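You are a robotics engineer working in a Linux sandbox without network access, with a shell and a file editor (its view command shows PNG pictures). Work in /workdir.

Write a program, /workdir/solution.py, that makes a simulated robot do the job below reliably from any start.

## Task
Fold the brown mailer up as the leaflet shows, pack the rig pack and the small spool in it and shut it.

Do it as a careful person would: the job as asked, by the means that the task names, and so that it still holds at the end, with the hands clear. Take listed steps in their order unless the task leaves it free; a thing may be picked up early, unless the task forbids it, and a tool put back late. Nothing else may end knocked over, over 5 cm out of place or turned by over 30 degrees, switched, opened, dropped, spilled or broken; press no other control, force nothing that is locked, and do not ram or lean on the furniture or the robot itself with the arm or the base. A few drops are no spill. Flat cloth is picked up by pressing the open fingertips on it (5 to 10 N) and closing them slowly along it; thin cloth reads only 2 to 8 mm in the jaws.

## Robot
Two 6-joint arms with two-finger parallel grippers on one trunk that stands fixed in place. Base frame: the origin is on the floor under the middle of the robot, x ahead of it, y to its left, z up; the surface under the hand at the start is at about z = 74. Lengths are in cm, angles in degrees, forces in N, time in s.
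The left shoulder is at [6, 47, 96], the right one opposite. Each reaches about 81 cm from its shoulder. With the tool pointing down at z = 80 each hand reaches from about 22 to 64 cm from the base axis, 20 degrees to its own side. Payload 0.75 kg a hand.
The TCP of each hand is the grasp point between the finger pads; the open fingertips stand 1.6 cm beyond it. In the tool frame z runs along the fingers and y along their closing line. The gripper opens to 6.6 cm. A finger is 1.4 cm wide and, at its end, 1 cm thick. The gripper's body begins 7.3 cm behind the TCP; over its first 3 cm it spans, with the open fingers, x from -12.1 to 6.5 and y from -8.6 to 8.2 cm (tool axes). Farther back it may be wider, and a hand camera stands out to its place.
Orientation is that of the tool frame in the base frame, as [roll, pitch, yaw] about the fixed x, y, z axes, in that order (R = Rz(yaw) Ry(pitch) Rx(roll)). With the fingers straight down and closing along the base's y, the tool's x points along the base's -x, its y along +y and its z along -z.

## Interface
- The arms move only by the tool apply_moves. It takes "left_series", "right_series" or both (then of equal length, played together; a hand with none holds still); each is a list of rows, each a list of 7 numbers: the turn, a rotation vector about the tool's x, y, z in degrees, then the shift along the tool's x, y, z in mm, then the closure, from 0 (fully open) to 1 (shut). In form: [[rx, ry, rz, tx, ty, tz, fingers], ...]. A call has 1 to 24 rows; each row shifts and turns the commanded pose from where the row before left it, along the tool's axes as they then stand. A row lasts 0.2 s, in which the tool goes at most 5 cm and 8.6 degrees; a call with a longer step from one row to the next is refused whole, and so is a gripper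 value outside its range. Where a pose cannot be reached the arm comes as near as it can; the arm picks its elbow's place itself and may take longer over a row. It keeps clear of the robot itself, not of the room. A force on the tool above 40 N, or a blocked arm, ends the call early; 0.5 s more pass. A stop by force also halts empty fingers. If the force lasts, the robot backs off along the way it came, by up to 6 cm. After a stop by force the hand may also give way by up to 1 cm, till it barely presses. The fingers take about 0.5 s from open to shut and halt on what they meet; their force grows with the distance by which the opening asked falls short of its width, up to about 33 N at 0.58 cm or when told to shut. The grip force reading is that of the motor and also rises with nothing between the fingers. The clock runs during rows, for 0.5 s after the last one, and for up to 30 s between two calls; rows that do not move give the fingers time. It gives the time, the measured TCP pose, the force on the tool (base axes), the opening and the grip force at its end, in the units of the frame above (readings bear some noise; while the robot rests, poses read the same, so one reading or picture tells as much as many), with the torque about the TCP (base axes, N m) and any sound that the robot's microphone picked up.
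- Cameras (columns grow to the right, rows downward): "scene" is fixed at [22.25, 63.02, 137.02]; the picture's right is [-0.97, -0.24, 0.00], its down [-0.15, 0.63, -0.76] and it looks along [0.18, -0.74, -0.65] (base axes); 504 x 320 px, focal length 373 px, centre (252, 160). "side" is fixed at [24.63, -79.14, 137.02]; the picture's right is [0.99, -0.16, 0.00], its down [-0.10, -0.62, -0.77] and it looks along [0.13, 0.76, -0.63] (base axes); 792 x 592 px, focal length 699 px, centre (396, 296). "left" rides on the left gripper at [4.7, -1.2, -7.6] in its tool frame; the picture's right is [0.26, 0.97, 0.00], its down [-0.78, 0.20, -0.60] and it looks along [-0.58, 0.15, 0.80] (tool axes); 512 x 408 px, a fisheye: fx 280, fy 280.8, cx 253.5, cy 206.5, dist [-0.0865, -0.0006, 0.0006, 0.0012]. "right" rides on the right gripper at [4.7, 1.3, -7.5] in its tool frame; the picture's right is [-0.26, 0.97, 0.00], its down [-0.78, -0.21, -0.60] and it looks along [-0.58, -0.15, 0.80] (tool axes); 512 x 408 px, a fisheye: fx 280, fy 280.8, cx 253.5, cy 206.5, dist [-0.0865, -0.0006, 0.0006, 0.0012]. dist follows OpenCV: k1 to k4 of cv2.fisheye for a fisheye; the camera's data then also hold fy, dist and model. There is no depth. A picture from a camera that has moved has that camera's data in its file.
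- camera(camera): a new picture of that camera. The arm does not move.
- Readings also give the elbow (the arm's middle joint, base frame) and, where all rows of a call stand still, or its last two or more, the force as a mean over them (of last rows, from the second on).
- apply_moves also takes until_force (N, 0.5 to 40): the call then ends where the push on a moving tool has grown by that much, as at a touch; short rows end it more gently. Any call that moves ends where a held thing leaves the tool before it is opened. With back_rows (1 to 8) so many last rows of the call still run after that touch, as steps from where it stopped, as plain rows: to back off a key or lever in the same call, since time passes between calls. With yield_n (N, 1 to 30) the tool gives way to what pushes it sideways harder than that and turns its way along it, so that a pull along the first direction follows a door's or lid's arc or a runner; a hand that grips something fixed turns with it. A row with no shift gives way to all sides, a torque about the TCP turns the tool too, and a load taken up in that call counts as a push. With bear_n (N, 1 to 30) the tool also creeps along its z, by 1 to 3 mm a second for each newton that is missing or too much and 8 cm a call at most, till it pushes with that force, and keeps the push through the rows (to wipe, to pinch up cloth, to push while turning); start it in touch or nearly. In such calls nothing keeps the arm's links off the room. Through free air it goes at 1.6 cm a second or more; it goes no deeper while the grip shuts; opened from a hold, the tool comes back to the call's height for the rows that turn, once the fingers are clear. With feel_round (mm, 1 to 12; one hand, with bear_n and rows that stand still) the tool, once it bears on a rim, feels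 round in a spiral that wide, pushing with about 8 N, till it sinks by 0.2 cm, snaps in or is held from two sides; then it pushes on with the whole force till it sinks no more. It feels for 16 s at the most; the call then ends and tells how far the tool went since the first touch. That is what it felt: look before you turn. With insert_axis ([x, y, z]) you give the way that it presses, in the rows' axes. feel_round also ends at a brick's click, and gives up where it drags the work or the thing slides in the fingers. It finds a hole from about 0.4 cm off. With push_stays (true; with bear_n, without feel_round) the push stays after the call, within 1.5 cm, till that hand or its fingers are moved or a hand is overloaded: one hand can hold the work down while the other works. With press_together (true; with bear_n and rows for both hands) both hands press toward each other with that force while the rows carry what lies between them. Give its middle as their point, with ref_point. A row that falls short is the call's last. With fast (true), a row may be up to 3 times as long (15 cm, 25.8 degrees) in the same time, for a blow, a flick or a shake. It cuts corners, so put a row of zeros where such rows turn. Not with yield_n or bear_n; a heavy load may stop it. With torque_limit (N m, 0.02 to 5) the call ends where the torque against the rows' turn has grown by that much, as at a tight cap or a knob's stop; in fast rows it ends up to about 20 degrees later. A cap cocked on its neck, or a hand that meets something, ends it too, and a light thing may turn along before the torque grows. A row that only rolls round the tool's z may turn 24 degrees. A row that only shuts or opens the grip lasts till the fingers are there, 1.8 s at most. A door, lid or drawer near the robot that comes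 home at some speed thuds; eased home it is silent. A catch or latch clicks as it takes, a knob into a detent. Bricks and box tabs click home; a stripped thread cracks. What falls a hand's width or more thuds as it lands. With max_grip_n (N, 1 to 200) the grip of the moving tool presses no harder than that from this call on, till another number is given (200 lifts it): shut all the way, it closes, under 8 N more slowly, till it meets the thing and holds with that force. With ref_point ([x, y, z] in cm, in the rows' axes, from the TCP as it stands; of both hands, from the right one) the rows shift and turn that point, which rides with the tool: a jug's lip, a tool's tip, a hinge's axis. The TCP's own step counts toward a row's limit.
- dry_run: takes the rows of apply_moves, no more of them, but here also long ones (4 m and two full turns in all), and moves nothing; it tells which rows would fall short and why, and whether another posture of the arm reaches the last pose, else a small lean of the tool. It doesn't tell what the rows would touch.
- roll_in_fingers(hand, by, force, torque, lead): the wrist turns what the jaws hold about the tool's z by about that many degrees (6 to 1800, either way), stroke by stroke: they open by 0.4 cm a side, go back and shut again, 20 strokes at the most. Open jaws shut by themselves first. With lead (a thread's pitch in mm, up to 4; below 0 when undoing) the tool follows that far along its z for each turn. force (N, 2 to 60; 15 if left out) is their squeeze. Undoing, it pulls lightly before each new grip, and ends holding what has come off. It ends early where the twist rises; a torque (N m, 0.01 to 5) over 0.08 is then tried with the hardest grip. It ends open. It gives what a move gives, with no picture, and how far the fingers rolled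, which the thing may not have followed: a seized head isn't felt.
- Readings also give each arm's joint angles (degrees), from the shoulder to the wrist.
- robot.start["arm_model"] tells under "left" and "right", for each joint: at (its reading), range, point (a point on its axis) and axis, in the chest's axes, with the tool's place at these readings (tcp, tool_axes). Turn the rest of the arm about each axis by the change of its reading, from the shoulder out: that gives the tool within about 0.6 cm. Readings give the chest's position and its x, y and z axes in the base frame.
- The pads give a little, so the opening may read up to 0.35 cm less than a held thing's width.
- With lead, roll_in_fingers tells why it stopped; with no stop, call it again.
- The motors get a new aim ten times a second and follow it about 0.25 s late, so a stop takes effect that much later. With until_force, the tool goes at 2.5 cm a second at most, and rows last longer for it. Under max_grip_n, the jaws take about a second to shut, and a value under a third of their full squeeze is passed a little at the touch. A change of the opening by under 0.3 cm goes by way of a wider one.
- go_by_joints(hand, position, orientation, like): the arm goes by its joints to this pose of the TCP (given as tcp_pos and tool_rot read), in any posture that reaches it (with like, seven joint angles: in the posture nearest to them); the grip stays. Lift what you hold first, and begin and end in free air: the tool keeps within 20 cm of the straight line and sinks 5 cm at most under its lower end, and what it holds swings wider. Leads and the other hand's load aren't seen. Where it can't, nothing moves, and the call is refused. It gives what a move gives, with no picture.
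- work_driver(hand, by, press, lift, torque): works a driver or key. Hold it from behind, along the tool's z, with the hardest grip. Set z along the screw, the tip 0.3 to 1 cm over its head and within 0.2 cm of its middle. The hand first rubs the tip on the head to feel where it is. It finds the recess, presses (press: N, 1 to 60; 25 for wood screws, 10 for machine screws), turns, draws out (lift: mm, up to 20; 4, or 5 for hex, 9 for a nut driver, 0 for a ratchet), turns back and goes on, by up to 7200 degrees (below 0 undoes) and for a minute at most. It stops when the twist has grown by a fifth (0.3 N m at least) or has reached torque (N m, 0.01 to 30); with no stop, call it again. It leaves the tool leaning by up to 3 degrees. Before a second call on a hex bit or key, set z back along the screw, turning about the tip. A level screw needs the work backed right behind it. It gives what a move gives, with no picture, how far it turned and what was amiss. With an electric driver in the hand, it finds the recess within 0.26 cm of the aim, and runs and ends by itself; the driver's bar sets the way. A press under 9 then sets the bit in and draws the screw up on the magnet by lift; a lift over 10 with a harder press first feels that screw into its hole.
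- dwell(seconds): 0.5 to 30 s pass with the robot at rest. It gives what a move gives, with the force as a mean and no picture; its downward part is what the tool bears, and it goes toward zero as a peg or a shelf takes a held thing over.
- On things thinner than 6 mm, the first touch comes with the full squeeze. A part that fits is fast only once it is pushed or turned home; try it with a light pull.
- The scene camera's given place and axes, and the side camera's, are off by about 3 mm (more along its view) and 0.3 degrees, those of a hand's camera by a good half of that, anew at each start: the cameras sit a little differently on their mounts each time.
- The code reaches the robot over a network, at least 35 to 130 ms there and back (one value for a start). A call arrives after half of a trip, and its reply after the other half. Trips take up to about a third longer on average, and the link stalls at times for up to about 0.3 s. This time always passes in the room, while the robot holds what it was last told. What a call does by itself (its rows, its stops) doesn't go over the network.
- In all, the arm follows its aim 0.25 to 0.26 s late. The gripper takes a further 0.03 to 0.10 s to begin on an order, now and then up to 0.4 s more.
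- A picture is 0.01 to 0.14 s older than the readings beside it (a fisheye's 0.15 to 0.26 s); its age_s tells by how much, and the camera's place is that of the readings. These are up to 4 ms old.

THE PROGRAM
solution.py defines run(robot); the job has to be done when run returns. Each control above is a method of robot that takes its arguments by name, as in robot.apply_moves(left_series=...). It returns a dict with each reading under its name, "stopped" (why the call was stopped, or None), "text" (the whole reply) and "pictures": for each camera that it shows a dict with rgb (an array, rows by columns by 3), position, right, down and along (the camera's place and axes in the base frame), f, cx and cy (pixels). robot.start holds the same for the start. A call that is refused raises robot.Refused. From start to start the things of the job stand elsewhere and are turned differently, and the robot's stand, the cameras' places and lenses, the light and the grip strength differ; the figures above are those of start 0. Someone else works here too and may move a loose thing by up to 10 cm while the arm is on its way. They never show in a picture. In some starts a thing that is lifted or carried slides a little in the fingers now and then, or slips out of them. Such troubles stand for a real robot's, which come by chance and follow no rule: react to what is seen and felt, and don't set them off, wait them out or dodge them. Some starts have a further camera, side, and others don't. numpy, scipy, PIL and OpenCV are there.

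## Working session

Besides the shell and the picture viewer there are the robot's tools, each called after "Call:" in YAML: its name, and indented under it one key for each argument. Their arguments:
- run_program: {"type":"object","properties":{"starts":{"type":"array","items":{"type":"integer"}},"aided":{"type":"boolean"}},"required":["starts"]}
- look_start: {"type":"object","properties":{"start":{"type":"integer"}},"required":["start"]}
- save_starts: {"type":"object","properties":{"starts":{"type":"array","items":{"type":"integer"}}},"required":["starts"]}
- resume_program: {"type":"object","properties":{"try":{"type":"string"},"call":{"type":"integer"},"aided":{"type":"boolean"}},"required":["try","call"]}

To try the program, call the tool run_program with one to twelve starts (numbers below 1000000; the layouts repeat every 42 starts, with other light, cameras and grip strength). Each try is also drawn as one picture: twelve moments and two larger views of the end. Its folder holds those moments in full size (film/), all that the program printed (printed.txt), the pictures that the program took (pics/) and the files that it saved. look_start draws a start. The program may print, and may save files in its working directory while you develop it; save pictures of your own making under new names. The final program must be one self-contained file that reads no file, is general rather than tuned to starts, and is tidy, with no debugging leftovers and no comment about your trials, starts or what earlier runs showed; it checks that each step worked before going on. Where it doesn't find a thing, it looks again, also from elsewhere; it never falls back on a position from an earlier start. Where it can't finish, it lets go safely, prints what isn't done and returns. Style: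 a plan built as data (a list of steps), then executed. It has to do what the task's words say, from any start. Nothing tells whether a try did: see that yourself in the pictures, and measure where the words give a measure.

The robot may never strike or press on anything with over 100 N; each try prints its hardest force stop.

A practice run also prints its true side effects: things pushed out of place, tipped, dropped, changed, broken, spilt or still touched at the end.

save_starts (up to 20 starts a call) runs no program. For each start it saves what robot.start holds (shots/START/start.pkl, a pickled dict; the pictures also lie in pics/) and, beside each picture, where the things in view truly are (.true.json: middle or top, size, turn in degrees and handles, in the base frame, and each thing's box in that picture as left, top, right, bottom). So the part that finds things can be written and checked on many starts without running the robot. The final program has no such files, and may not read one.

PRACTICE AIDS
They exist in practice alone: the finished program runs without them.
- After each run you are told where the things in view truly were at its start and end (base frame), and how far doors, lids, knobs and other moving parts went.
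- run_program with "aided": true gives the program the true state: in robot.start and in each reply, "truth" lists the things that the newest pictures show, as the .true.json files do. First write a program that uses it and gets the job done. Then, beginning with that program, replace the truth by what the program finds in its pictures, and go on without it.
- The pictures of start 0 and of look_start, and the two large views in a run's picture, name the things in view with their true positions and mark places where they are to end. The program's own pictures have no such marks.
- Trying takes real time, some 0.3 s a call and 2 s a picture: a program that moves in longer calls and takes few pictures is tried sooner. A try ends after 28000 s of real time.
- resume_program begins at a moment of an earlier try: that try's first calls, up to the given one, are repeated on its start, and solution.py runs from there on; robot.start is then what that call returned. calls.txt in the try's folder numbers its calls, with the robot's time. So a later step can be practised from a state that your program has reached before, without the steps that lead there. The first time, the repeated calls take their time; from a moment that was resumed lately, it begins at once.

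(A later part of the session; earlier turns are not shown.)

```bash
cd /workdir && sed -n 258,345p parts/5_job.py && cat parts/7_plan.py
```

```text
        """One stroke that bends a flat panel further up; it springs back by more than half."""
        arm, angle = self.left, self.box[name]
        force, top = 11, 41 if name != 'front' else 31 if angle < 7 else 36
        plan = lambda spin, lean, *felt: straddle_ways(self.box, name, along, spin, lean, top, -2.5, *felt)
        key, (down, _, _, _) = self.begin(arm, plan, product((0, 180), (0, 15) if name != 'front' else (0,)), [name])
        self.go(arm, *down)
        press = self.rig.bear(arm, 18)
        self.go(arm, *plan(*key, press)[1], squeeze=force)
        _, _, lift, leave = plan(*key, press, arm.width)
        self.box = self.box.folded(**{name: angle + 10})
        self.maybe(**{name: (0, 56)})
        self.go(arm, *lift, squeeze=force, sliding=True)
        self.go(arm, *leave, squeeze=force, sliding=True)
        self.look()

    def pinch(self, arm, name, at, keys, route, first=0, slack=.9, but=(), push=None):
        """Pinch a panel and lead the mailer along a route. A key tells the azimuth from which the hand
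        comes and how far from there the edge is; first is the panel's turn as the fingers shut."""
        def plan(azimuth, depth, sign):
            start = self.box.folded(**{name: self.box[name] + first})
            states = [start] + start.toward(*route(start))
            return (*pinch_ways(self.box, start, name, np.array(at), depth, azimuth, sign, slack),
                    [Way(*state.pinch(name, at, azimuth, sign), box=state) for state in states[::3] + states[-1:]])
        (azimuth, _, sign), (fork, shut, lead) = self.begin(
            arm, plan, [(*key, sign) for key in keys for sign in (1, -1)], [name, *but])
        self.go(arm, *fork, free=True)
        self.grips[arm] = Grip(name, partial(Box.pinch, name=name, at=at, azimuth=azimuth, sign=sign), back=5 if 'ear' in name else 7)
        self.go(arm, *shut, sliding=True)
        if not self.holds(name):
            raise Stuck(f'the {arm.name} hand missed the {name}')
        self.box = lead[0].box
        if push:
            self.lead(arm, *route(self.box), push=push)
            self.look()

    def carry(self):
        """Slide the blank to its place by the raised ear."""
        there = self.station(FOLDING, self.box)

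        def route(box):
            up = box.folded(back_earL=88)
            return [up.folded(lift=.5), up.moved(there).folded(lift=.5), up.moved(there).folded(back_earL=52)]
        self.pinch(self.left, 'back_earL', (-11.1, 7.7), [(180, 2.2), (200, 2.3), (160, 2.3)], route, 15)
        self.maybe(back_earL=(18, 60))
        self.lead(self.left, *route(self.box))
        self.let_go(self.left)
        self.box = self.box.folded(back_earL=46)
        self.look()

    def push(self, arm, name, plan, keys, seconds, rest, **also):
        """Push a panel over, give its crease time to set, and let it spring back."""
        _, (over, back) = self.begin(arm, plan, keys, [name], 1.2)
        before, self.box = self.box, self.box.folded(**{name: rest}, **also)
        near = {other: (self.box[other] - 14, self.box[other] + 14) for other in [*also, *over[0].shun] if self.box[other] > 0}
        self.maybe(**{name: sorted((before[name], rest * 1.15))}, **near)
        self.go(arm, *over)
        self.wait(seconds)
        self.go(arm, *back)
        self.look()

    def crease_front(self):
        """The right hand presses the right flap on the table while the left folds the front wall far over.
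        The nearer the two are to one line, the less the blank turns away."""
        def plan(x, tilt, spin):
            R = self.box.tool(0, tilt, spin)
            p = self.box.at(x, 2.5, CARD + lowest(R))
            return [[Way(p + 6 * EZ, R, 0), Way(p + .8 * EZ), Way(p, push=-18 * EZ, rows=3)]]
        keys = ranked((11.5, 13, 15, 17.5, 19.7), (45, 35, 52), (0, 180, 270))
        _, (ways,) = self.begin(self.right, plan, keys, enough=.9)
        self.go(self.right, *ways)
        self.grips[self.right] = Grip('flap', None, 0)
        self.rig.bear(self.right, 20)
        self.push(self.left, 'front', lambda *key: front_ways(self.box, 6.8, *key, 157, 88), product(SPINS, (0, 15)), 6, 88,
                  front_earL=-14, front_earR=-14)
        self.park(self.right)

    def raise_back(self):
        """Roll the back wall far over by its ear, then slide the mailer to its next place."""
        self.park(self.right)
        rolled = dict(back=80, back_earL=0)
        there = self.station(BOXING, self.box.folded(**rolled))

        def route(box):
            up = box.moved([39, np.clip(box.pose[1], 17, 22), -67]).folded(back=95, back_earL=0)
            roll = [up, up.folded(back=136, back_earL=-17), up] if box['back'] < 55 else []
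            light = (roll or [box])[-1].folded(**rolled, lift=.7)
            return roll + [light, light.moved(there), light.moved(there).folded(lift=0)]
        keys = [(180 - slope, 2.2) for slope in (22, 28, 36)]
# ---------------------------------------------------------------- the plan

@dataclass
class Step:
    """What to do, how to tell that it is done, and how often to try."""
    act: callable
    done: callable
    args: tuple = ()
    tries: int = 2
    needed: bool = True


@dataclass
class Stage:
    """Steps that are begun again from the first when one of them fails. The last one is the stage's aim."""
    name: str
    steps: list
    rounds: int = 3


def past(name, angle):
    return lambda job: (job.box[name] - angle) * np.sign(angle) >= 0


def either(*tests):
    return lambda job: any(test(job) for test in tests)


def holding(name):
    return lambda job: job.holds(name)


def near(station, within):
    return lambda job: job.is_at(station, within)


def folded_in(ear):
    """The ear stands well in, a little less so after some tries, or the side flap already lies over it."""
    return Step(Job.fold_ear, either(lambda job: job.box[ear] > 84 - 5 * max(job.attempt, 1), past('outer' + ear[-1], 30)),
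                (ear,), 3)


def made_fast(side):
    return [Step(Job.latch_again, lambda job: side in job.latched, (side,), 1, False),
            Step(Job.seat, lambda job: side in job.seated, (side,))]


PLAN = [
    Stage('finding the blank', [Step(Job.survey, lambda job: job.table is not None, tries=4)], 1),
    Stage('raising an ear as a handle', [
        Step(Job.drag, near(FOLDING, 6), tries=6),
        Step(Job.ratchet, past('back_earL', 36), ('back_earL', 7.6), 6)]),
    Stage('folding the front wall up', [
        Step(Job.carry, near(FOLDING, 3)),
        Step(Job.ratchet, past('front', 26), ('front', 3), 7),
        Step(Job.crease_front, past('front', 78))], 4),
    Stage('folding the back wall up', [
        Step(Job.carry, near(FOLDING, 3)),
        Step(Job.raise_back, past('back', 55))]),
    Stage('closing the left side', [
        Step(Job.raise_back, either(near(BOXING, 6), past('back_earL', 30)), tries=1, needed=False),
        Step(Job.hold_back, holding('back')),
        Step(Job.recline, past('lid', -38)),
        *map(folded_in, ('back_earL', 'front_earL', 'back_earL')),
        Step(Job.right_front, past('front', 84)),
        Step(Job.close_left, past('outerL', 82), tries=1),
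        *made_fast('L')]),
    Stage('closing the right side', [
        Step(Job.tip_up, either(holding('wall'), past('outerR', 82))),
        *map(folded_in, ('back_earR', 'front_earR', 'back_earR')),
        Step(Job.close_right, past('outerR', 82), tries=1),
        *made_fast('R')]),
    *[Stage('packing the ' + item.name, [Step(Job.pack, lambda job, name=item.name: name in job.packed, (item,))], 4)
      for item in (PACK, SPOOL)],
    Stage('folding the left wing and the tuck flap', [
        Step(Job.hold_lid, holding('lid')),
        Step(Job.fold_wing, past('wingL', 84), ('L', 170)),
        Step(Job.fold_tuck, past('tuck', 45))]),
    Stage('folding the right wing', [
        Step(Job.hold_tuck, holding('tuck')),
        Step(Job.fold_wing, past('wingR', 85), ('R', 176))]),
    Stage('shutting the lid', [
        Step(Job.reopen, lambda job: not 22 < job.box['lid'] < 62),
        Step(Job.tuck_in, past('lid', 62), tries=1),
        Step(Job.press_lid, lambda job: job.pressed and job.box['lid'] > 85)], 4),
]


def recover(job, why):
    print(f'Trying again: {why}.')
    for arm in sorted((job.left, job.right), key=lambda arm: arm in job.grips):
        try:
            job.back_off(arm)
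        except (Stuck, job.rig.robot.Refused):
            job.grips.pop(arm, None)
    try:
        job.find_again()
    except (Stuck, job.rig.robot.Refused) as why:
        print(f'Still {why}.')


def take(job, step):
    """Try a step till it is done."""
    for job.attempt in range(step.tries):
        if step.done(job):
            break
        held = bool(job.grips)
        try:
            step.act(job, *step.args)
        except (Stuck, job.rig.robot.Refused) as why:
            recover(job, why)
            if held:
                return False
    return step.done(job) or not step.needed


def complete(job, stage):
    for _ in range(stage.rounds):
        if stage.steps[-1].done(job) or all(take(job, step) for step in stage.steps):
            return True
    return False


def run(robot):
    job = Job(robot)
    for index, stage in enumerate(PLAN):
        if not complete(job, stage):
            print('Not done: ' + ', '.join(later.name for later in PLAN[index:]) + '.')
            break
    for arm in (job.left, job.right):
        job.park(arm)
```

```bash
cd /workdir && cat parts/4_moves.py
```

```text
# ---------------------------------------------------------------- getting there

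def ranked(first, *others):
    """Keys, each with the room that it must gain to be taken: the later in the first list, the more."""
    return {(choice, *rest): .2 * rank for rank, choice in enumerate(first) for rest in product(*others)}


@dataclass
class Grip:
    """A hold on the mailer, with the hand's pose for any state of it."""
    name: str
    pose: callable
    gap: float = 2.8
    back: float = 7
    after: dict = field(default_factory=dict)       # the angles that hinges spring to when the hold ends


class Hands:
    """Keeps track of the mailer, picks the variant of a move that leaves most room, and gets there."""

    def __init__(self, robot):
        self.rig = Rig(robot)
        self.eyes = Eyes(self.rig)
        self.left, self.right = self.rig.arms['left'], self.rig.arms['right']
        self.go, self.wait = self.rig.go, self.rig.wait
        self.box, self.others, self.table, self.grips = Box((38, 15, -90)), [], None, {}

    def hand(self, side):
        return self.left if side == 'L' else self.right

    def other(self, arm):
        return self.right if arm is self.left else self.left

    def obstacle(self, arm):
        return cKDTree(hand_points(*arm.pose(arm.want), arm.gap)[::2]), cKDTree(forearm_points(arm, arm.want))

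    def room(self, arm, q, way, obstacle, but=()):
        """The least distance from the arm to anything, and to what. Card that cuts the hand counts as less than none."""
        (p, R), box, gap = arm.pose(q), way.box or self.box, way.gap
        hand, whole, forearm = hand_points(p, R, gap, way.touch), hand_points(p, R, gap), forearm_points(arm, q)
        as_read = hand_points(*arm.pose(q, np.zeros(12)), gap) if off_stand(whole) < 4 else whole
        card = min(box.distance(hand, but), box.distance(whole, set(PANELS) - set(way.shun)) if way.shun else 9)
        apart = min(tree.query(points, distance_upper_bound=14)[0].min() - 1.5 - 3.5 * (i + j)
                    for i, tree in enumerate(obstacle) for j, points in enumerate((hand[::2], forearm)))
        return min((min(card, 3 * card - .8), 'the mailer'), (apart, 'the other arm'),
                   ((hand if way.touch > 2 else whole)[:, 2].min() - TABLE, 'the table'),
                   (min(off_stand(whole), off_stand(as_read)), 'the stand'),
                   (self.table.room(hand if 'boards' in but else whole) if self.table else 9, 'the things around'))

    @staticmethod
    def postures(arm, ways, flip):
        out = [None]
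        for way in ways:
            q = arm.posture(way.p, way.R, out[-1])
            if q is None:
                return None
            out.append(flipped(q + arm.errors[:6]) - arm.errors[:6] if flip and len(out) == 1 else q)
        return np.array(out[1:])

    def choose(self, arm, plan, keys, but=(), enough=1.5):
        """The room that the best variant leaves, what limits it, its key, and its first way and posture."""
        obstacle, variants = self.obstacle(self.other(arm)), []
        for key, cost in keys.items() if isinstance(keys, dict) else product(keys, [0]):
            ways = list(arm.filled(sum(plan(*key), [])))
            for Q in (self.postures(arm, ways, flip) for flip in (False, True)):
                if Q is not None and leeway(Q) > 0:
                    variants.append((min(leeway(Q) / 5, enough), cost + abs(Q[0] - arm.want)[3:].sum() / 2000, key, ways, Q))
        score, best = -99, (-99, 'the joints', None, None, None)
        for bound, cost, key, ways, Q in sorted(variants, key=lambda variant: variant[1] - variant[0]):
            least = bound, 'the joints'
            for way, q in zip(ways, Q):
                if least[0] - cost <= score:
                    break
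                least = min(least, self.room(arm, q, way, obstacle, but))
            if least[0] - cost > score:
                score, best = least[0] - cost, (*least, key, ways[0], Q[0])
        return best

    def approach(self, arm, plan, keys, but=(), enough=1.5):
        room, limit, key, way, q = self.choose(arm, plan, keys, but, enough)
        if room < -.4:
            raise Stuck(f'the {arm.name} arm has no room for {limit}')
        self.travel(arm, q, way.gap)
        return key

    def begin(self, arm, plan, keys, but=(), enough=1.5):
        """Go to the start of a move and look again. Gives its key and its parts, planned from that look."""
        keys = keys if isinstance(keys, dict) else list(keys)
        self.let_go(arm)
        for _ in range(3):
            before, key = self.box, self.approach(arm, plan, keys, but, enough)
            self.look()
            if self.box.apart(before) < 2:
                return key, plan(*key)
        raise Stuck('the mailer does not stay in its place')

    def travel(self, arm, q, gap=None):
        """Go to a posture, over the mailer as high as need be."""
        gap = arm.gap if gap is None else gap
        obstacle, routes = self.obstacle(self.other(arm)), []
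        room = lambda posture, opening: self.room(arm, posture, Way(gap=opening, touch=-1), obstacle)[0]
        ends = (arm.want, room(arm.want, arm.gap)), (q, room(q, gap))
        wanted = lambda posture: min(2, *(there - .3 + abs(posture - end).max() / 10 for end, there in ends))
        for rise in (0, 4, 9, 15, 22, 30):
            stops = [arm.want, arm.higher(arm.want, rise), arm.higher(q, rise), q]
            legs = [np.linspace(a, b, int(max(abs(b - a) * [2, 2, 2, 1, 1, 1]) / 7) + 2)[1:]
                    for a, b in zip(stops, stops[1:])]
            routes.append((min(room(posture, opening) - wanted(posture)
                               for leg, opening in zip(legs, (arm.gap, max(gap, arm.gap), gap)) for posture in leg), legs))
            if routes[-1][0] >= 0:
                break
        slack, legs = max(routes, key=lambda route: route[0])
        if slack < -1.5:
            raise Stuck(f'the {arm.name} arm finds no free way')
        if (np.vstack(legs)[:, 4] * np.sign(arm.want[4])).min() < 15:
            for leg in legs:
                self.hop(arm, leg[-1])
            legs = [], [q], [q]
        rows = [(posture, opening, NOTHING) for leg, opening in zip(legs, (arm.gap, gap, gap)) for posture in leg]
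        self.rig.play({arm: rows}, free=not arm.adrift)
        if arm.adrift:
            self.hop(arm, arm.higher(q, 1))
            self.rig.play({arm: rows[-1:] * 2})

    def hop(self, arm, q, splits=2):
        if abs(q - arm.want).max() < .1:
            return
        try:
            self.rig.jump(arm, q)
        except self.rig.robot.Refused:
            if not splits:
                raise Stuck(f'the {arm.name} arm cannot change its posture') from None
            self.hop(arm, (arm.want + q) / 2, splits - 1)
            self.hop(arm, q, splits - 1)

    def park(self, arm):
        self.let_go(arm)
        q = arm.posture(np.array([41, -MIRROR[arm.name] * 40, 102.]), frame(-EZ, EY))
        if abs(q - arm.want).max() > 1:
            self.travel(arm, q)

    def holds(self, name):
        return any(grip.name == name and .05 < arm.width < 1.6 for arm, grip in self.grips.items())

    def lead(self, arm, *states, push=None, bearing=0):
        """Take the held mailer through these states, bearing down on the way and with a push at the end."""
        self.go(arm, *[Way(*self.grips[arm].pose(state), push=-bearing * EZ) for state in self.box.toward(*states)],
                *[Way(push=-push * EZ, rows=2)] if push else [])
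        self.box = states[-1]

    def present(self, arm, plan, keys, but, states):
        """The other hand brings the mailer to the first of the states in which this one has room for a move."""
        holder, best = self.other(arm), (-99, self.box)
        box, want = self.box, holder.want
        for state in states:
            q = holder.posture(*self.grips[holder].pose(state), want)
            room = -99 if q is None else min(leeway(q) / 5, self.table.room_to_lie(state.rim()) - .3)
            if room > best[0]:
                self.box, holder.want = state, q
                best = max(best, (min(room, self.choose(arm, plan, keys, but, .8)[0]), state), key=lambda pair: pair[0])
                self.box, holder.want = box, want
            if best[0] > .6:
                break
        state = best[1]
        if box.apart(state) + abs(state['lift'] - box['lift']) > 1:
            self.park(arm)
            self.lead(holder, box.folded(lift=max(state['lift'], box['lift'])), state)

    def let_go(self, arm):
        """Set down and release what the hand holds, and draw it back."""
        if arm not in self.grips:
            return
        grip = self.grips[arm]
        if self.holds(grip.name) and abs(self.box['tip']) > 2:
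            self.lead(arm, self.box.folded(lift=0, tip=0, rock=0))
        del self.grips[arm]
        self.others += [{name: self.box[name]} for name in grip.after]
        self.box = self.box.folded(lift=0, tip=0, rock=0, **grip.after)
        p, R = arm.pose(arm.want)
        self.go(arm, Way(push=NOTHING, rows=2), Way(gap=grip.gap, rows=3), Way(p - grip.back * R[:, 2]), sliding=True)

    def back_off(self, arm):
        """After a move that failed: ease the hand off, open it a little and draw it back."""
        if arm in self.grips:
            return self.let_go(arm)
        p, R = arm.pose(arm.want)
        if self.box.distance(hand_points(p, R, arm.width)) < 2 or p[2] < TABLE + 4:
            gap = min(arm.width + 1.2, OPEN) if arm.width > .15 else 0
            self.go(arm, Way(p + .6 * EZ, push=NOTHING, rows=2), Way(gap=gap, rows=3), sliding=True)
            self.go(arm, Way(p + 7 * unit(EZ - R[:, 2])), sliding=True)

    def cameras_near(self):
        arms = [arm for arm in (self.left, self.right) if length(arm.pose(arm.q)[0] - self.box.at(0, 4, 4)) < 36]
        return self.eyes.fixed + [arm.name for arm in arms]

    def maybe(self, *others, **ranges):
        """Tell the next look what else a move may come to: other sets of angles, or a hinge anywhere in a range."""
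        self.others = [*others] + [{name: angle} for name, (low, high) in ranges.items()
                                   for angle in np.arange(low, high + 1, 14)]

    def look(self):
        """Fit the mailer to new pictures."""
        box = self.box
        others = [box.folded(**angles) for angles in self.others if max(abs(box[name] - angles[name]) for name in angles) > 7]
        doubt = {'x': 1, 'y': 1, 'yaw': 3, **{name: 3 for name in HINGES if box[name]},
                 **{name: 8 for angles in self.others for name in angles}}
        self.box, self.others = self.observe([box] + others, doubt), []

    def observe(self, states, doubt):
        views = [self.eyes.view(name) for name in self.cameras_near()]
        found = self.eyes.track(states, views, doubt)
        if not found.good:
            raise Stuck('the mailer is not where it should be')
        return found.box

    def station(self, ideal, *states):
        """The pose nearest to the ideal one at which the mailer, in these states, is clear of everything."""
        rims = np.vstack([state.moved(NOTHING).rim() for state in states])
        shifts = np.array(list(product(np.arange(-8, 8.1), np.arange(-8, 12.1), np.arange(-20, 21, 4))))
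        costs, best = length(shifts * [1, .8, .2]), (np.inf, None)
        for cost, pose in sorted(zip(costs, shifts + ideal), key=lambda pair: pair[0]):
            if cost > best[0]:
                break
            room = self.table.room_to_lie(rims @ turn(EZ * pose[2]).T + [*pose[:2], 0])
            best = min(best, (cost + 6 * max(1.5 - room, 0), pose), key=lambda pair: pair[0])
        return best[1]
```

```bash
cd /workdir && cat parts/1_base.py
```

```text
"""Folds the brown mailer, packs the rig pack and the small spool in it and shuts it.

The job is the list PLAN at the end of this file. Lengths are in cm, angles in degrees,
forces in N. The mailer's own frame has X along its long side, Y toward the lid and Z up,
with the origin on the table under the middle of its base.
"""
import math
import re
from dataclasses import dataclass, field, replace
from functools import cached_property, partial
from itertools import product

import cv2
import numpy as np
from scipy import ndimage
from scipy.optimize import least_squares
from scipy.spatial import cKDTree
from scipy.spatial.transform import Rotation

EX, EY, EZ = np.eye(3)
NOTHING = np.zeros(3)
TABLE = 74.0


class Stuck(Exception):
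    """A move could not be made, or did not do what it should."""


# ---------------------------------------------------------------- geometry

def sind(angle):
    return math.sin(math.radians(angle))


def cosd(angle):
    return math.cos(math.radians(angle))


def wrap(angle):
    return (angle + 180) % 360 - 180


def length(v):
    return np.sqrt(np.square(v).sum(-1))


def unit(v):
    return v / (length(v)[..., None] + 1e-12)


def heading(azimuth):
    return np.array([cosd(azimuth), sind(azimuth), 0])


def turn(vector):
    """The rotation matrix of a rotation vector."""
    angle = math.hypot(*vector) + 1e-12
    x, y, z = (float(part) / angle for part in vector)
    s, c = sind(angle), cosd(angle)
    k = 1 - c
    return np.array([[c + k * x * x, k * x * y - s * z, k * x * z + s * y],
                     [k * x * y + s * z, c + k * y * y, k * y * z - s * x],
                     [k * x * z - s * y, k * y * z + s * x, c + k * z * z]])


def turn_of(R):
    return Rotation.from_matrix(R).as_rotvec(degrees=True)


def cross(a, b):
    return np.array([a[1] * b[2] - a[2] * b[1], a[2] * b[0] - a[0] * b[2], a[0] * b[1] - a[1] * b[0]])


def frame(z, y):
    return np.array([cross(y, z), y, z]).T


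def hand_axes(azimuth, tilt, spin, lean=0):
    """Fingers down and closing along spin, then tilted so that the wrist moves toward
    azimuth; lean turns the hand about its closing line and raises its wide side."""
    return turn(heading(azimuth + 90) * tilt) @ frame(-EZ, heading(spin)) @ turn(-EY * lean)


# ---------------------------------------------------------------- the arms

SHOULDER = {'left': np.array([6., 47, 96]), 'right': np.array([6., -47, 96])}
MIRROR = {'left': -1, 'right': 1}
UPPER_ARM, FOREARM, HAND, TIP, OPEN = np.array([5.955, 0, 30]), 30., 19.97, 1.6, 6.6
TOOL = np.array([[0, 0, 1.], [0, 1, 0], [-1, 0, 0]])
LOWEST = np.array([-175, -104, 2, -175, -105, -175.])
HIGHEST = np.array([175, 70, 178, 175, 126, 175.])
STIFFNESS = np.array([2.6, 4.4, 5.5, .9, 1.7, .5])


def chain(hand, q):
    """The axis of each joint, a point on each axis, and the tool's axes."""
    s = MIRROR[hand]
    waist = turn(EZ * s * q[0])
    fore = waist @ turn(EY * (q[1] + q[2] - 90))
    rolled = fore @ turn(EX * s * q[3])
    R = rolled @ turn(EY * q[4]) @ turn(EX * s * q[5]) @ TOOL
    shoulder = SHOULDER[hand]
    elbow = shoulder + waist @ turn(EY * q[1]) @ UPPER_ARM
    wrist = elbow + FOREARM * fore[:, 0]
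    axes = [s * EZ, waist[:, 1], waist[:, 1], s * fore[:, 0], rolled[:, 1], s * R[:, 2]]
    return np.array(axes), np.array([shoulder, shoulder, elbow, wrist, wrist, wrist]), R


def tool_pose(hand, q):
    _, points, R = chain(hand, q)
    return points[3] + HAND * R[:, 2], R


def flipped(q):
    """The other wrist posture for the same tool pose."""
    return np.array([q[0], q[1], q[2], wrap(q[3] + 180), -q[4], wrap(q[5] + 180)])


def joints_for(hand, p, R, near=None):
    s, upper, crank = MIRROR[hand], math.hypot(*UPPER_ARM), math.atan2(UPPER_ARM[0], UPPER_ARM[2])
    x, y, z = (p - HAND * R[:, 2] - SHOULDER[hand]).tolist()
    far = math.hypot(x, y, z)
    if not 5 < far < upper + FOREARM - .04:
        return None
    waist = math.degrees(math.atan2(y, x))
    rise = math.asin(z / far) + math.acos((upper**2 + far**2 - FOREARM**2) / (2 * upper * far))
    shoulder = 90 - math.degrees(crank + rise)
    elbow = 180 + math.degrees(crank - math.acos((upper**2 + FOREARM**2 - far**2) / (2 * upper * FOREARM)))
    M = (turn((0, 0, waist)) @ turn((0, shoulder + elbow - 90, 0))).T @ R @ TOOL.T
    wrist = s * math.atan2(M[1, 0], -M[2, 0]), math.acos(min(1, max(-1, M[0, 0]))), s * math.atan2(M[0, 1], M[0, 2])
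    q = np.array([s * waist, shoulder, elbow, *map(math.degrees, wrist)])
    if near is None:
        return q
    return near + min(wrap(q - near), wrap(flipped(q) - near), key=lambda d: abs(d).sum())


def leeway(postures):
    """Degrees left to a joint's limit, a stretched elbow or a straight wrist."""
    Q = np.atleast_2d(postures)
    return min((Q - LOWEST).min(), (HIGHEST - Q).min(), Q[:, 2].min() - 18, abs(Q[:, 4]).min() - 10) - 2


@dataclass
class Way:
    """A pose of the fingertips to go through. What is left out stays as it was."""
    p: np.ndarray = None
    R: np.ndarray = None
    gap: float = None
    push: np.ndarray = None
    rows: int = 1
    step: float = 3.
    box: 'Box' = None       # the mailer as it will be by then
    touch: float = 6.5      # so much of the fingers may touch it
    shun: tuple = ()        # but not these panels


class Arm:
    """One arm: what it reads, what it was told, and how it strays from both."""
    DOUBT = np.array([2, 1, 1, 4, 4, 4, .7, .7, .7, .18, .18, .18])

    def __init__(self, name, reply):
        self.name = name
        self.errors = np.zeros(12)          # of the joints, the shoulder's place and the camera's
        self.read(reply)
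        self.aim, self.want = self.read_pose, self.q
        self.gap, self.push, self.squeeze = OPEN, NOTHING, 200
        self.adrift = False                 # after a stop the commanded pose is only roughly known
        self.last_way = np.zeros(6)         # the direction in which each joint last moved
        self.extra_lag, self.samples = np.zeros((2, 6)), np.ones((2, 6))

    def read(self, reply):
        angles = Rotation.from_euler('xyz', reply[self.name + '_tool_rot'], degrees=True)
        self.read_pose = np.array(reply[self.name + '_tcp_pos']), angles.as_matrix()
        self.width = reply[self.name + '_grip_width']
        self.force = np.array(reply[self.name + '_ft_force'])
        self.q = np.delete(reply[self.name + '_joint angles'], 2)
        finer = joints_for(self.name, *self.read_pose, self.q)
        if finer is not None and abs(finer - self.q).max() < .3:
            self.q = finer

    def pose(self, q, errors=None):
        """The true fingertip place and tool axes at the read joint angles q."""
        errors = self.errors if errors is None else errors
        p, R = tool_pose(self.name, q + errors[:6])
        return p + errors[6:9] + TIP * R[:, 2], R

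    def posture(self, p, R, near=None):
        near = None if near is None else near + self.errors[:6]
        q = joints_for(self.name, p - self.errors[6:9] - TIP * R[:, 2], R, near)
        return None if q is None else q - self.errors[:6]

    def higher(self, q, rise):
        """The same wrist angles with the wrist higher, drawn in where the arm would be stretched."""
        _, points, R = chain(self.name, q)
        wrist = points[3] - points[0]
        if rise == 0 or wrist[2] > 34:
            return q
        wrist[2] = min(wrist[2] + rise, 34)
        wrist[:2] *= min(1, np.sqrt(57**2 - wrist[2]**2) / length(wrist[:2]))
        return np.r_[joints_for(self.name, wrist + points[0] + HAND * R[:, 2], R)[:3], q[3:]]

    def filled(self, ways):
        last = Way(*self.pose(self.want), self.gap, self.push)
        for way in ways:
            kept = {key: getattr(last, key) for key in ('p', 'R', 'gap', 'push') if getattr(way, key) is None}
            last = replace(way, **kept)
            yield last

    def path(self, ways, swing=6.):
        """Rows of (joint angles, opening, push) along straight lines through the ways."""
        (p, R), q, push, rows = self.pose(self.want), self.want, self.push, []
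        for way in self.filled(ways):
            vector = turn_of(R.T @ way.R)
            n = int(np.ceil(max(way.rows, length(way.p - p) / way.step, length(vector) / swing) - 1e-6))
            for part in np.arange(1, n + 1) / n:
                q = self.posture(p + (way.p - p) * part, R @ turn(vector * part), q)
                if q is None or (q < LOWEST + 1).any() or (q > HIGHEST - 1).any():
                    raise Stuck(f'the {self.name} arm does not reach')
                rows.append((q, way.gap, push + (way.push - push) * part))
            p, R, push = way.p, way.R, way.push
        return rows

    def commands(self, path):
        """Joint commands that make up for the soft joints' sag and friction and give the push."""
        at, way, out = self.q, self.last_way, []
        for q, _, push in path:
            moves = abs(q - at) > .08
            way, at = np.where(moves, np.sign(q - at), way), np.where(moves, q, at)
            axes, points, R = chain(self.name, q)
            torque = lambda place, force: (axes * np.cross(place - points, force)).sum(1) / 100
            masses = [(1, .79, points[1] + .69 * (points[2] - points[1])),
                      (2, .74, points[2] + .62 * (points[3] - points[2])), (5, .75, points[3] + R @ [-.5, 0, 8.5])]
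            weight = sum(torque(place, -9.81 * kg * EZ) * (np.arange(6) <= link) for link, kg, place in masses)
            sag = np.array([0, .15, .35, 0, 0, 0]) + weight * [0, .17, 0, .7, .5, 0]
            friction = np.array([.17, .55 + .08 * abs(weight[1]), .45, .22, .22, .22])
            lead = way * max(0, 1 - length(push) / 8)
            lag = sag - lead * friction + self.extra_lag[0] * (1 + lead) / 2 + self.extra_lag[1] * (1 - lead) / 2
            out.append((q - lag + torque(points[3] + HAND * R[:, 2], push) / STIFFNESS, way))
        return out

    def learn(self, before):
        """After a move through free air: note how far each joint stayed behind."""
        miss = self.q - self.want
        for j in np.flatnonzero(((self.want - before) * self.last_way > .4) & (abs(miss) < 2)):
            side = int(self.last_way[j] < 0)
            self.samples[side, j] += 1
            self.extra_lag[side, j] += miss[j] * max(.25, 1 / self.samples[side, j])


class Rig:
    """Turns paths into calls of the robot."""

    def __init__(self, robot):
        self.robot = robot
        self.arms = {name: Arm(name, robot.start) for name in SHOULDER}
        self.clicks = 0

    def listen(self, reply):
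        self.clicks += len(re.findall('heard.*click', reply['text']))
        return reply

    def take(self, reply):
        for arm in self.arms.values():
            arm.read(reply)
        return self.listen(reply)

    def picture(self, camera):
        return self.listen(self.robot.camera(camera=camera))['pictures'][camera]

    def wait(self, seconds):
        self.take(self.robot.dwell(seconds=seconds))

    def jump(self, arm, q):
        """Go by the joints; this also makes the commanded pose known again after a stop."""
        p, R = tool_pose(arm.name, q)
        angles = Rotation.from_matrix(R).as_euler('xyz', degrees=True)
        reply = self.take(self.robot.go_by_joints(hand=arm.name, position=p.tolist(), orientation=angles.tolist(),
                                                  like=np.insert(q, 2, 0).tolist()))
        arm.aim, arm.want, arm.last_way, arm.push, arm.adrift = (p, R), q, np.zeros(6), NOTHING, False
        if reply['stopped'] or abs(arm.q - q).max() > 12:
            self.give_up([arm], reply['stopped'] or 'the arm took another posture')

    def give_up(self, arms, why):
        for arm in arms:
            arm.aim, arm.want, arm.push, arm.adrift = arm.read_pose, arm.q, NOTHING, True
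        raise Stuck(why)

    def play(self, paths, squeeze=200, free=False, sliding=False):
        """Play the arms' paths together. With sliding, card may slip from between the fingers."""
        count = max(map(len, paths.values()))
        paths = {arm: path + path[-1:] * (count - len(path)) for arm, path in paths.items()}
        commands = {arm: arm.commands(path) for arm, path in paths.items()}
        rows, marks = self.rows(paths, commands)
        for first in range(0, len(marks), 24):
            series = {arm.name + '_series': rows[arm][first:first + 24] for arm in paths}
            limit = {'max_grip_n': squeeze} if any(arm.squeeze != squeeze for arm in paths) else {}
            reply = self.take(self.robot.apply_moves(**series, **limit))
            stopped = reply['stopped'] or ('out of reach' in reply['text'] and 'a row fell short')
            row = re.search(r'row (\d+)', reply['text']) if stopped else None
            i, aims = marks[min(first + (int(row[1]) if row else 24), len(marks)) - 1]
            slid = stopped and sliding and 'left the tool' in stopped
            for arm, path in paths.items():
                arm.squeeze = squeeze
                if slid:
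                    self.jump(arm, commands[arm][i][0])
                else:
                    arm.aim = aims[arm]
                (arm.want, arm.gap, arm.push), arm.last_way = path[i], commands[arm][i][1]
            if slid:
                eased = {arm: [(arm.want, arm.gap + .3, arm.push)] + path[i + 1:] for arm, path in paths.items()}
                return self.play(eased, squeeze, free, sliding)
            if stopped:
                self.give_up(paths, stopped)
        if free and count > 4:
            for arm, path in paths.items():
                arm.learn(path[-4][0])

    @staticmethod
    def rows(paths, commands):
        """The robot's rows, and for each the index in the paths and the commanded poses after it."""
        rows, marks, aims = {arm: [] for arm in paths}, [], {arm: arm.aim for arm in paths}
        for i in range(len(next(iter(paths.values())))):
            goals = {arm: tool_pose(arm.name, commands[arm][i][0]) for arm in paths}
            size = max(max(length(p - aims[arm][0]) / 4.9, length(turn_of(aims[arm][1].T @ R)) / 8.5)
                       for arm, (p, R) in goals.items())
            for left in range(int(size) + 1, 0, -1):
                for arm, (p, R) in list(aims.items()):
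                    vector, shift = turn_of(R.T @ goals[arm][1]) / left, (goals[arm][0] - p) / left
                    closure = np.clip(1 - paths[arm][i][1] / OPEN, 0, 1)
                    rows[arm].append(np.r_[vector, R.T @ shift * 10, closure].tolist())
                    aims[arm] = p + shift, R @ turn(vector)
                marks.append((i, dict(aims)))
        return rows, marks

    def go(self, arm, *ways, **how):
        self.play({arm: arm.path(ways)}, **how)

    def bear(self, arm, force):
        """Add what the joints' friction took from a downward push. Gives the push that is now asked."""
        missing = min(force - arm.force[2], 11)
        if missing > 1:
            self.go(arm, Way(push=arm.push - missing * EZ, rows=2))
        return -arm.push[2]
```

```bash
cd /workdir && cat harness.py last.sh && cat parts/2_model.py
```

```text
"development only: runs mailer.py with logging, checkpoints and (optionally) the truth in place of vision"
import sys,os,time,pickle,copy,traceback
sys.path.insert(0,'/workdir')
import mailer
from mailer import *
np.set_printoptions(precision=1,suppress=True,linewidth=200)
NAMES={'front wall':'front','back wall':'back','lid':'lid','tuck flap':'tuck'}
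for w,s in(('left','L'),('right','R')):
    NAMES.update({f'{w} front ear':'front_ear'+s,f'{w} back ear':'back_ear'+s,f'{w} lid wing':'wing'+s,f'{w} outer wall':'outer'+s,f'{w} wall top':'top'+s,f'{w} inner wall':'inner'+s})
short=lambda n:n.replace('front_ear','fe').replace('back_ear','be').replace('outer','o').replace('inner','i').replace('top','t').replace('wing','w')
def log(*a):
    with open('log.txt','a') as f: print(*a,file=f)
class Proxy:
    def __init__(s,robot,calls=0):
        s.robot,s.start,s.Refused,s.calls,s.truth,s.time,s.pics=robot,robot.start,robot.Refused,calls,{},0,[]; s.note(robot.start); s.wait=0; s.peak=0
    def note(s,r):
        for t in r.get('truth') or []: s.truth[t['name']]=dict(t,call=s.calls)
        s.time=r.get('time',s.time)
    shown={}; nth=0
    def trace(s,r,kw):
        h='left' if 'left_series' in kw else 'right'; b=s.job.box; A={NAMES[t['name'][13:]]:t['now'] for t in r.get('truth') or [] if 'now' in t and t['name'][13:] in NAMES}
        new={k:v for k,v in A.items() if abs(v-s.shown.get(k,0))>2}; s.shown={**s.shown,**new}
        log('    ~%s w%.2f/%.0f'%(h[0],r[h+'_grip_width'],r[h+'_finger_force']),'F%d,%d,%d'%tuple(np.array(r[h+'_ft_force'])@b.R),' '.join(f'{short(k)}={v:.0f}' for k,v in new.items()))
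    def __getattr__(s,name):
        def call(**kw):
            t=time.time(); s.calls+=1
            try: r=getattr(s.robot,name)(**kw)
            except s.Refused as e: log('    refused',name,str(e)[:110]); raise
            s.wait+=time.time()-t; s.note(r)
            if name=='camera': s.pics.append((s.calls,kw['camera'])); s.nth+=1
            if r.get('stopped'): log('    stop',s.calls,re.sub('stopped in |the force on the tool passed its limit at |\\(the readings.*','',str(r['stopped']))[:70])
            if TRACE and name=='apply_moves' and (lambda h:r[h+'_grip_width']>.5 and r[h+'_finger_force']>2 or r[h+'_ft_force'][2]>7)('left' if 'left_series' in kw else 'right') and s.job.key.split()[0] in TRACE: s.trace(r,kw)
            for m in re.findall('heard[^\n]*',r['text']): log('    ',s.calls,m[:40])
            return r
        return call
class DevJob(Job):
    use_truth=True; offset=NOTHING; last=NOTHING; shown={}; key=''
    def true_box(s,base,since):
        T={k:t for k,t in s.rig.robot.truth.items() if t['call']>=since}
        if 'brown mailer' not in T: return None,{}
        m=T['brown mailer']; A={NAMES[k[13:]]:t['now'] for k,t in T.items() if 'now' in t and k[13:] in NAMES}
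        s.tilt=m['tilt']
        return Box(s.offset+[*m['centre'][:2],m['yaw']],{**base.angles,**{k:v for k,v in A.items() if abs(v)>1.5 or base[k]}}),A
    def choose(s,arm,*a,**k):
        r=s.chosen=super().choose(arm,*a,**k); return r
    def approach(s,*a,**k):
        try: return super().approach(*a,**k)
        finally: r=s.chosen; sys._getframe(1).f_code.co_name=='present' or log('   ',','.join('%.3g'%v for v in np.hstack(r[2])) if r[2] else '','' if r[0]>.7 else '%.1f %s'%(r[0],r[1][4:10]))
    def observe(s,states,doubt):
        rb=s.rig.robot; since=rb.calls+1; rb.pics=[]; t0=time.process_time()
        state=dict(states=[(b.pose,b.angles) for b in states],doubt=doubt,arms=copy.deepcopy(s.rig.arms),grips=[g.name for g in s.grips.values()],step=s.key,
                   cameras={n:(c.errors.copy(),c.table,c.table_share) for n,c in s.eyes.cameras.items()})
        try: seen=super().observe(states,doubt); err=None
        except Stuck as e: seen,err=None,e
        true,A=s.true_box(states[0],since)
        pickle.dump(dict(state,pics=rb.pics,nth=rb.nth,true=true and (true.pose,true.angles),known=A),open('look_%03d.pkl'%since,'wb'))
        ref=true or seen
        if ref:
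            new={k:v for k,v in ref.angles.items() if abs(v-s.shown.get(k,0))>2.5}; s.shown={**s.shown,**new}
            off='' if not true else 'LOST' if seen is None else (str(seen.pose-true.pose) if seen.apart(true)>.5 else '')+' '.join(f'{short(k)}{seen[k]-v:+.0f}' for k,v in A.items() if abs(seen[k]-v)>5)
            moved=abs(ref.pose-s.last)@[1,1,.3]>.9; s.last=ref.pose if moved else s.last
            if new or off or moved: log('    @%d'%since,'%.1f,%.1f,%.0f'%tuple(ref.pose) if moved else '',' '.join(f'{short(k)}={v:.0f}' for k,v in new.items()),('TILT%d'%s.tilt if true and s.tilt else ''),'<'+off+'>' if off else '')
        if s.use_truth and true: return true
        if err: raise err
        return seen
    def spot(s,item):
        rb=s.rig.robot; rb.pics=[]; since=rb.calls+1; seen=super().spot(item); t=rb.truth.get(item.name); fresh=t and t['call']>=since
        place=np.array([*t['centre'],t['yaw']]) if fresh else None
        if fresh and seen is not None:
            e=seen-place; e[3]=0 if item.round else wrap(2*e[3])/2
        log('    item',rb.pics[-1][1],'' if seen is None else seen,'NONE' if seen is None else '<%s>'%e if fresh else '', 'TILT%d'%t['tilt'] if fresh and t.get('tilt') else '', 'inbox '+str((place[:3]-s.box.origin)@s.box.R) if fresh and s.box.contains(place[:3]) else '')
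        pickle.dump(dict(arms=copy.deepcopy(s.rig.arms),pics=rb.pics,nth=rb.nth,truth=rb.truth,box=(s.box.pose,s.box.angles),item=item.name,cameras={n:(c.errors.copy(),c.table,c.table_share) for n,c in s.eyes.cameras.items()}),open('item_%03d.pkl'%rb.calls,'wb'))
        return place if s.use_truth and fresh and seen is None else seen
    def off_middle(s,item):
        r=super().off_middle(item); t=s.rig.robot.truth.get(item.name); p,R=s.right.pose(s.right.q)
        log('    inhand',r@s.box.R,'true',(s.offset+t['centre']-p-held_middle(R))@s.box.R if t else ''); return r
    def save(s,name):
        rb=s.rig.robot; s.rig.robot=None; shots=s.eyes.shots; s.eyes.shots=[]; 
        try: pickle.dump(s,open(name,'wb'))
        finally: s.rig.robot=rb; s.eyes.shots=shots
def wrap_steps():
    for i,stage in enumerate(PLAN):
        for step in stage.steps:
            def act(job,*args,inner=step.act,i=i):
                rb=job.rig.robot; job.key=inner.__name__+''.join(' '+str(getattr(a,'name',a)) for a in args[:1]); job.stage=i
                log(f'{job.key} c{rb.calls}')
                try: inner(job,*args)
                except Stuck as e: log('    STUCK','' if str(e).startswith('stopped') else e); raise
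            step.act=act
T0=time.time(); TRACE=[]; mailer.print=lambda *a:None
def go(robot,truth=True,stop=99,resume=None,first=None,trace=()):
    wrap_steps()
    if resume:
        job=pickle.load(open(resume,'rb')); job.rig.robot=Proxy(robot,int(resume[-7:-4])); first=job.stage if first is None else first
    else: job=DevJob(Proxy(robot)); first=0
    job.use_truth=truth; rb=job.rig.robot; rb.job=job; TRACE.extend(trace)
    try:
        for i,stage in list(enumerate(PLAN))[first:stop]:
            if not complete(job,stage): log('FAILED',stage.name); print('FAILED',stage.name); break
        else: log('ALL DONE')
        log(f'end call {rb.calls} t={rb.time:.0f} real={time.time()-T0:.0f}/{rb.wait:.0f}')
        if stop==99:
            for arm in(job.left,job.right): job.park(arm)
    except Exception: log(traceback.format_exc()); print('CRASH')
    return job
def survey_report(job):
    m=job.rig.robot.truth.get('brown mailer')
    if m: job.offset=(job.box.pose-[*m['centre'][:2],m['yaw']])*[1,1,0]; log('    blank off',job.offset)
    for n,c in job.eyes.cameras.items():
        res=[v.reckoned(c.errors).offset_to(seen.carried(job.box.R,job.box.origin)) for v,seen,_ in job.eyes.shots if v.camera is c]
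        log('   ',n,len(res),c.errors,'rms',np.sqrt(np.mean(np.square(res),0)).round(2).tolist() if res else '')
    t=job.table; img=np.dstack([t.to_leaflet==0,t.to_edge>0,t.to_board==0]).astype(np.uint8)*200
    for pose,col in((job.box.pose,(255,255,255)),(job.station(FOLDING,job.box),(0,0,0))):
        for p in job.box.moved(pose).rim(): i,k=np.rint((p[:2]-t.CORNER)/t.CELL).astype(int); img[np.clip(i,0,159),np.clip(k,0,219)]=col
    cv2.imwrite('table.png',img[::-1,::-1])
_survey=Job.survey
def survey(job): _survey(job); survey_report(job)
PLAN[0].steps[0].act=survey
#!/bin/bash
# last.sh [start] [from-line-pattern]: log of the newest try
d=$(ls -d /workdir/runs/*_start${1:-*} | tail -1); echo $d; sed -n "/${2:-.}/,\$p" $d/log.txt | sed 's/\[ */[/; s/  */ /g' | awk '/^[a-zA-Z]/{printf "\n%s",$0;next}{printf " ;%s",$0}' | cut -c1-${3:-420}; echo
# ---------------------------------------------------------------- shapes

SIDE = {'L': -1, 'R': 1}
CARD = .3


def mirrored(points):
    return [(-x, y) for x, y in points[::-1]]


def blank():
    """The outline of each panel in the flat blank, and the hinges as (parent, point, way out)."""
    halves = {'base': [(8.83, -5.15), (8.83, 5.15)], 'front': [(8.5, -10.95), (8.5, -5.15)],
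              'back': [(8.5, 5.15), (8.5, 10.95)], 'lid': [(7.68, 10.95), (7.68, 20.96)],
              'tuck': [(7.3, 20.96), (7.3, 24), (7, 25.1), (6.2, 25.9), (5.1, 26.2)]}
    outlines = {name: half + mirrored(half) for name, half in halves.items()}
    hinges = {'front': ('base', (0, -5.15), (0, -1)), 'back': ('base', (0, 5.15), (0, 1)),
              'lid': ('back', (0, 10.95), (0, 1)), 'tuck': ('lid', (0, 20.96), (0, 1))}
    ear = [(8.5, 5.5), (13.1, 5.5), (13.3, 6), (13.3, 9.2), (10.8, 10.65), (8.5, 10.8)]
    paired = {'back_ear': ('back', ear), 'front_ear': ('front', [(x, -y) for x, y in ear[::-1]]),
              'outer': ('base', [(8.83, -5.3), (14.62, -5.3), (14.62, 5.3), (8.83, 5.3)]),
              'top': ('outer{}', [(14.62, -4.95), (15.31, -4.95), (15.31, 4.95), (14.62, 4.95)]),
              'inner': ('top{}', [(15.31, -4.92), (20.95, -4.6), (20.95, 4.6), (15.31, 4.92)]),
              'wing': ('lid', [(7.68, 11.1), (9, 11.55), (10.3, 12.4), (11.5, 13.7), (12.7, 15.5), (12.7, 18.65),
                               (7.68, 20.4)])}
    for (name, (parent, points)), (side, sign) in product(paired.items(), SIDE.items()):
        outlines[name + side] = points if sign > 0 else mirrored(points)
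        hinges[name + side] = parent.format(side), (sign * points[0][0], 0), (sign, 0)
    return {name: np.array(points, float) for name, points in outlines.items()}, hinges


OUTLINES, HINGES = blank()
PANELS = list(OUTLINES)


def borders():
    """For each panel the lines (nx, ny, -d) that bound it."""
    lines = np.zeros((len(PANELS), 10, 3), np.float32)
    for row, points in zip(lines, OUTLINES.values()):
        out = unit(np.roll(points, -1, 0) - points)[:, ::-1] * [1, -1]
        row[:] = np.resize(np.c_[out, -(out * points).sum(1)], row.shape)
    return lines


BORDERS = borders()


def beyond(flat, panels=slice(None)):
    """How far points (panel, point, xy) lie outside their panels' outlines."""
    lines = BORDERS[panels]
    return (lines[..., :2] @ np.swapaxes(flat[..., :2], -1, -2) + lines[..., 2:]).max(-2)


def rest_after(angle):
    """Where a crease springs back to after it was held at an angle."""
    return .635 * np.sign(angle) * max(abs(angle) - 15, 0)


class Box:
    """The mailer: its pose (x, y, yaw) and its hinge angles. Three more entries tell how it is
    held: lift, tip (raises the right end) and rock (raises the front)."""

    def __init__(self, pose, angles=()):
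        self.pose = np.array(pose, float)
        self.angles = {**dict.fromkeys([*HINGES, 'lift', 'tip', 'rock'], 0.), **dict(angles)}
        tip, rock = self['tip'], self['rock']
        self.R = turn(EZ * self.pose[2]) @ turn([-rock, -tip, 0])
        self.origin = np.array([*self.pose[:2], TABLE + self['lift'] + 8.98 * abs(sind(tip)) + 5.3 * abs(sind(rock))])
        self.placed = {'base': (self.R, self.at(0, 0, CARD / 2))}

    def __getitem__(self, name):
        return self.angles[name]

    def at(self, x, y, z):
        return self.R @ [x, y, z] + self.origin

    def folded(self, **angles):
        return Box(self.pose, {**self.angles, **angles})

    def moved(self, pose):
        return Box(pose, self.angles)

    def panel(self, name):
        """The rotation and shift that take the flat blank's points to this panel's place."""
        if name not in self.placed:
            parent, (x, y), (dx, dy) = HINGES[name]
            R, shift = self.panel(parent)
            folded = R @ turn([dy * self[name], -dx * self[name], 0])
            self.placed[name] = folded, shift + (R - folded) @ [x, y, 0]
        return self.placed[name]

    def on(self, name, x, y, z=0):
        R, shift = self.panel(name)
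        return R @ [x, y, z] + shift

    @cached_property
    def frames(self):
        return tuple(np.array(column, np.float32) for column in zip(*map(self.panel, PANELS)))

    def rim(self):
        """Points along all panels' edges; the base's come first."""
        return np.vstack([np.linspace(points, np.roll(points, 1, 0), 4, endpoint=False).reshape(-1, 2)
                          @ self.panel(name)[0][:, :2].T + self.panel(name)[1] for name, points in OUTLINES.items()])

    def tool(self, *args):
        return self.R @ hand_axes(*args)

    def pinch(self, name, at, azimuth, sign):
        """A hand that lies in a panel's plane and comes from an azimuth of the flat blank."""
        R = self.panel(name)[0]
        return self.on(name, *at), frame(-R @ heading(azimuth), sign * R[:, 2])

    def distance(self, points, but=()):
        chosen = [i for i, name in enumerate(PANELS) if name not in but]
        R, shift = (column[chosen] for column in self.frames)
        flat = (points.astype(np.float32) - shift[:, None]) @ R
        return np.hypot(np.maximum(beyond(flat, chosen), 0), np.maximum(abs(flat[..., 2]) - CARD / 2, 0)).min()

    def contains(self, point):
        return (abs((point - self.origin) @ self.R - [0, 0, 2]) < [7, 4, 2]).all()

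    def apart(self, other):
        """How far the mailer's ends lie from those of another state."""
        return length(self.pose[:2] - other.pose[:2]) + abs(wrap(self.pose[2] - other.pose[2])) / 5

    def toward(self, *states, count=None):
        """Close states from this one through the given ones."""
        out = []
        for a, b in zip((self,) + states, states):
            move, change = b.pose - a.pose, {name: b[name] - a[name] for name in a.angles}
            n = count or int(max(length(move[:2]) / 1.5, abs(move[2]) / 4, max(map(abs, change.values())) / 5)) + 1
            out += [Box(a.pose + move * part, {name: a[name] + change[name] * part for name in change})
                    for part in np.arange(1, n + 1) / n]
        return out


def skin(a, b, step):
    """Points on the solid between two rectangles (x0, x1, y0, y1, z)."""
    layers, points = np.linspace(a, b, int(abs(b[4] - a[4]) / step) + 2), []
    for i, (x0, x1, y0, y1, z) in enumerate(layers):
        xs, ys = (np.linspace(lo, hi, int((hi - lo) / step) + 2) for lo, hi in ((x0, x1), (y0, y1)))
        points += [(x, y, z) for x, y in product(xs, ys) if i in (0, len(layers) - 1) or x in (x0, x1) or y in (y0, y1)]
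    return np.array(points)


BODY = np.vstack([skin((-2, 2, -7.6, 7.6, -9.4), (-2, 2, -7.6, 7.6, -11.6), 1.4),
                  skin((-3, 3, -2.6, 2.6, -11.6), (-3, 3, -2.6, 2.6, -24), 2.2),
                  skin((3.5, 6.3, -2.3, 2.3, -9), (3.5, 6.6, -2.3, 2.3, -12), 1.6),
                  skin((-10.9, -10.2, -2.3, 2.3, -10), (-12.1, -6, -2.3, 2.3, -12.2), 1.6),
                  skin((-12.1, -3, -2.3, 2.3, -12.6), (-7, -3, -2.3, 2.3, -16.3), 2)])
FINGER = np.vstack([skin((-.67, .67, 0, .85, 0), (-2.4, 2.4, 0, 2.2, -6.3), .9),
                    skin((-2.4, 2.4, 0, 2.3, -7), (-2.2, 2.2, 0, 2.5, -9), 1.3)])
SHUT_FINGERS = np.vstack([FINGER, FINGER * [1, -1, 1]])


def hand_points(p, R, gap, without=-1):
    """Points on the hand, without so much of the fingers' ends."""
    finger = FINGER[FINGER[:, 2] < -without] + [0, gap / 2, 0]
    return np.vstack([BODY, finger, finger * [1, -1, 1]]) @ R.T + p


def forearm_points(arm, q):
    _, points, _ = chain(arm.name, q + arm.errors[:6])
    return np.linspace(points[3], points[2], 14) + arm.errors[6:9]


def off_stand(points):
    """How far the points keep from the robot's own stand."""
    return np.maximum(points[:, 0] - 18, points[:, 2] - 83.7).min()


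def lowest(R, gap=0):
    """How far the fingertips' lowest corner lies under their middle."""
    return .67 * abs(R[2, 0]) + (.8 + gap / 2) * abs(R[2, 1])


def touching(box, name, at, R, off=0):
    """The place from which shut fingers touch a panel's outer face near a point."""
    flat = SHUT_FINGERS @ R.T @ box.panel(name)[0] + [*at, 0]
    over = beyond(flat, PANELS.index(name)) < 0
    return box.on(name, *at, -CARD / 2 - off - flat[over, 2].max())


def behind(edge, inward, up, slope, depth, R, gap=0, off=0):
    """The place from which the leading fingertip touches a sloping plane from behind,
    at some depth under an edge that lies in that plane."""
    normal, along = inward * sind(slope) + up * cosd(slope), cross(inward, up)
    across = R[:, 1] * np.sign(R[:, 1] @ inward + 1e-9)
    corners = [across * y + R[:, 0] * x for y in (gap / 2 + .85, gap / 2 if gap else -.85) for x in (-.67, .67)]
    corner = max(corners, key=lambda c: c @ normal)
    return edge - depth * (up * sind(slope) - inward * cosd(slope)) - off * normal - corner + (corner @ along) * along
```

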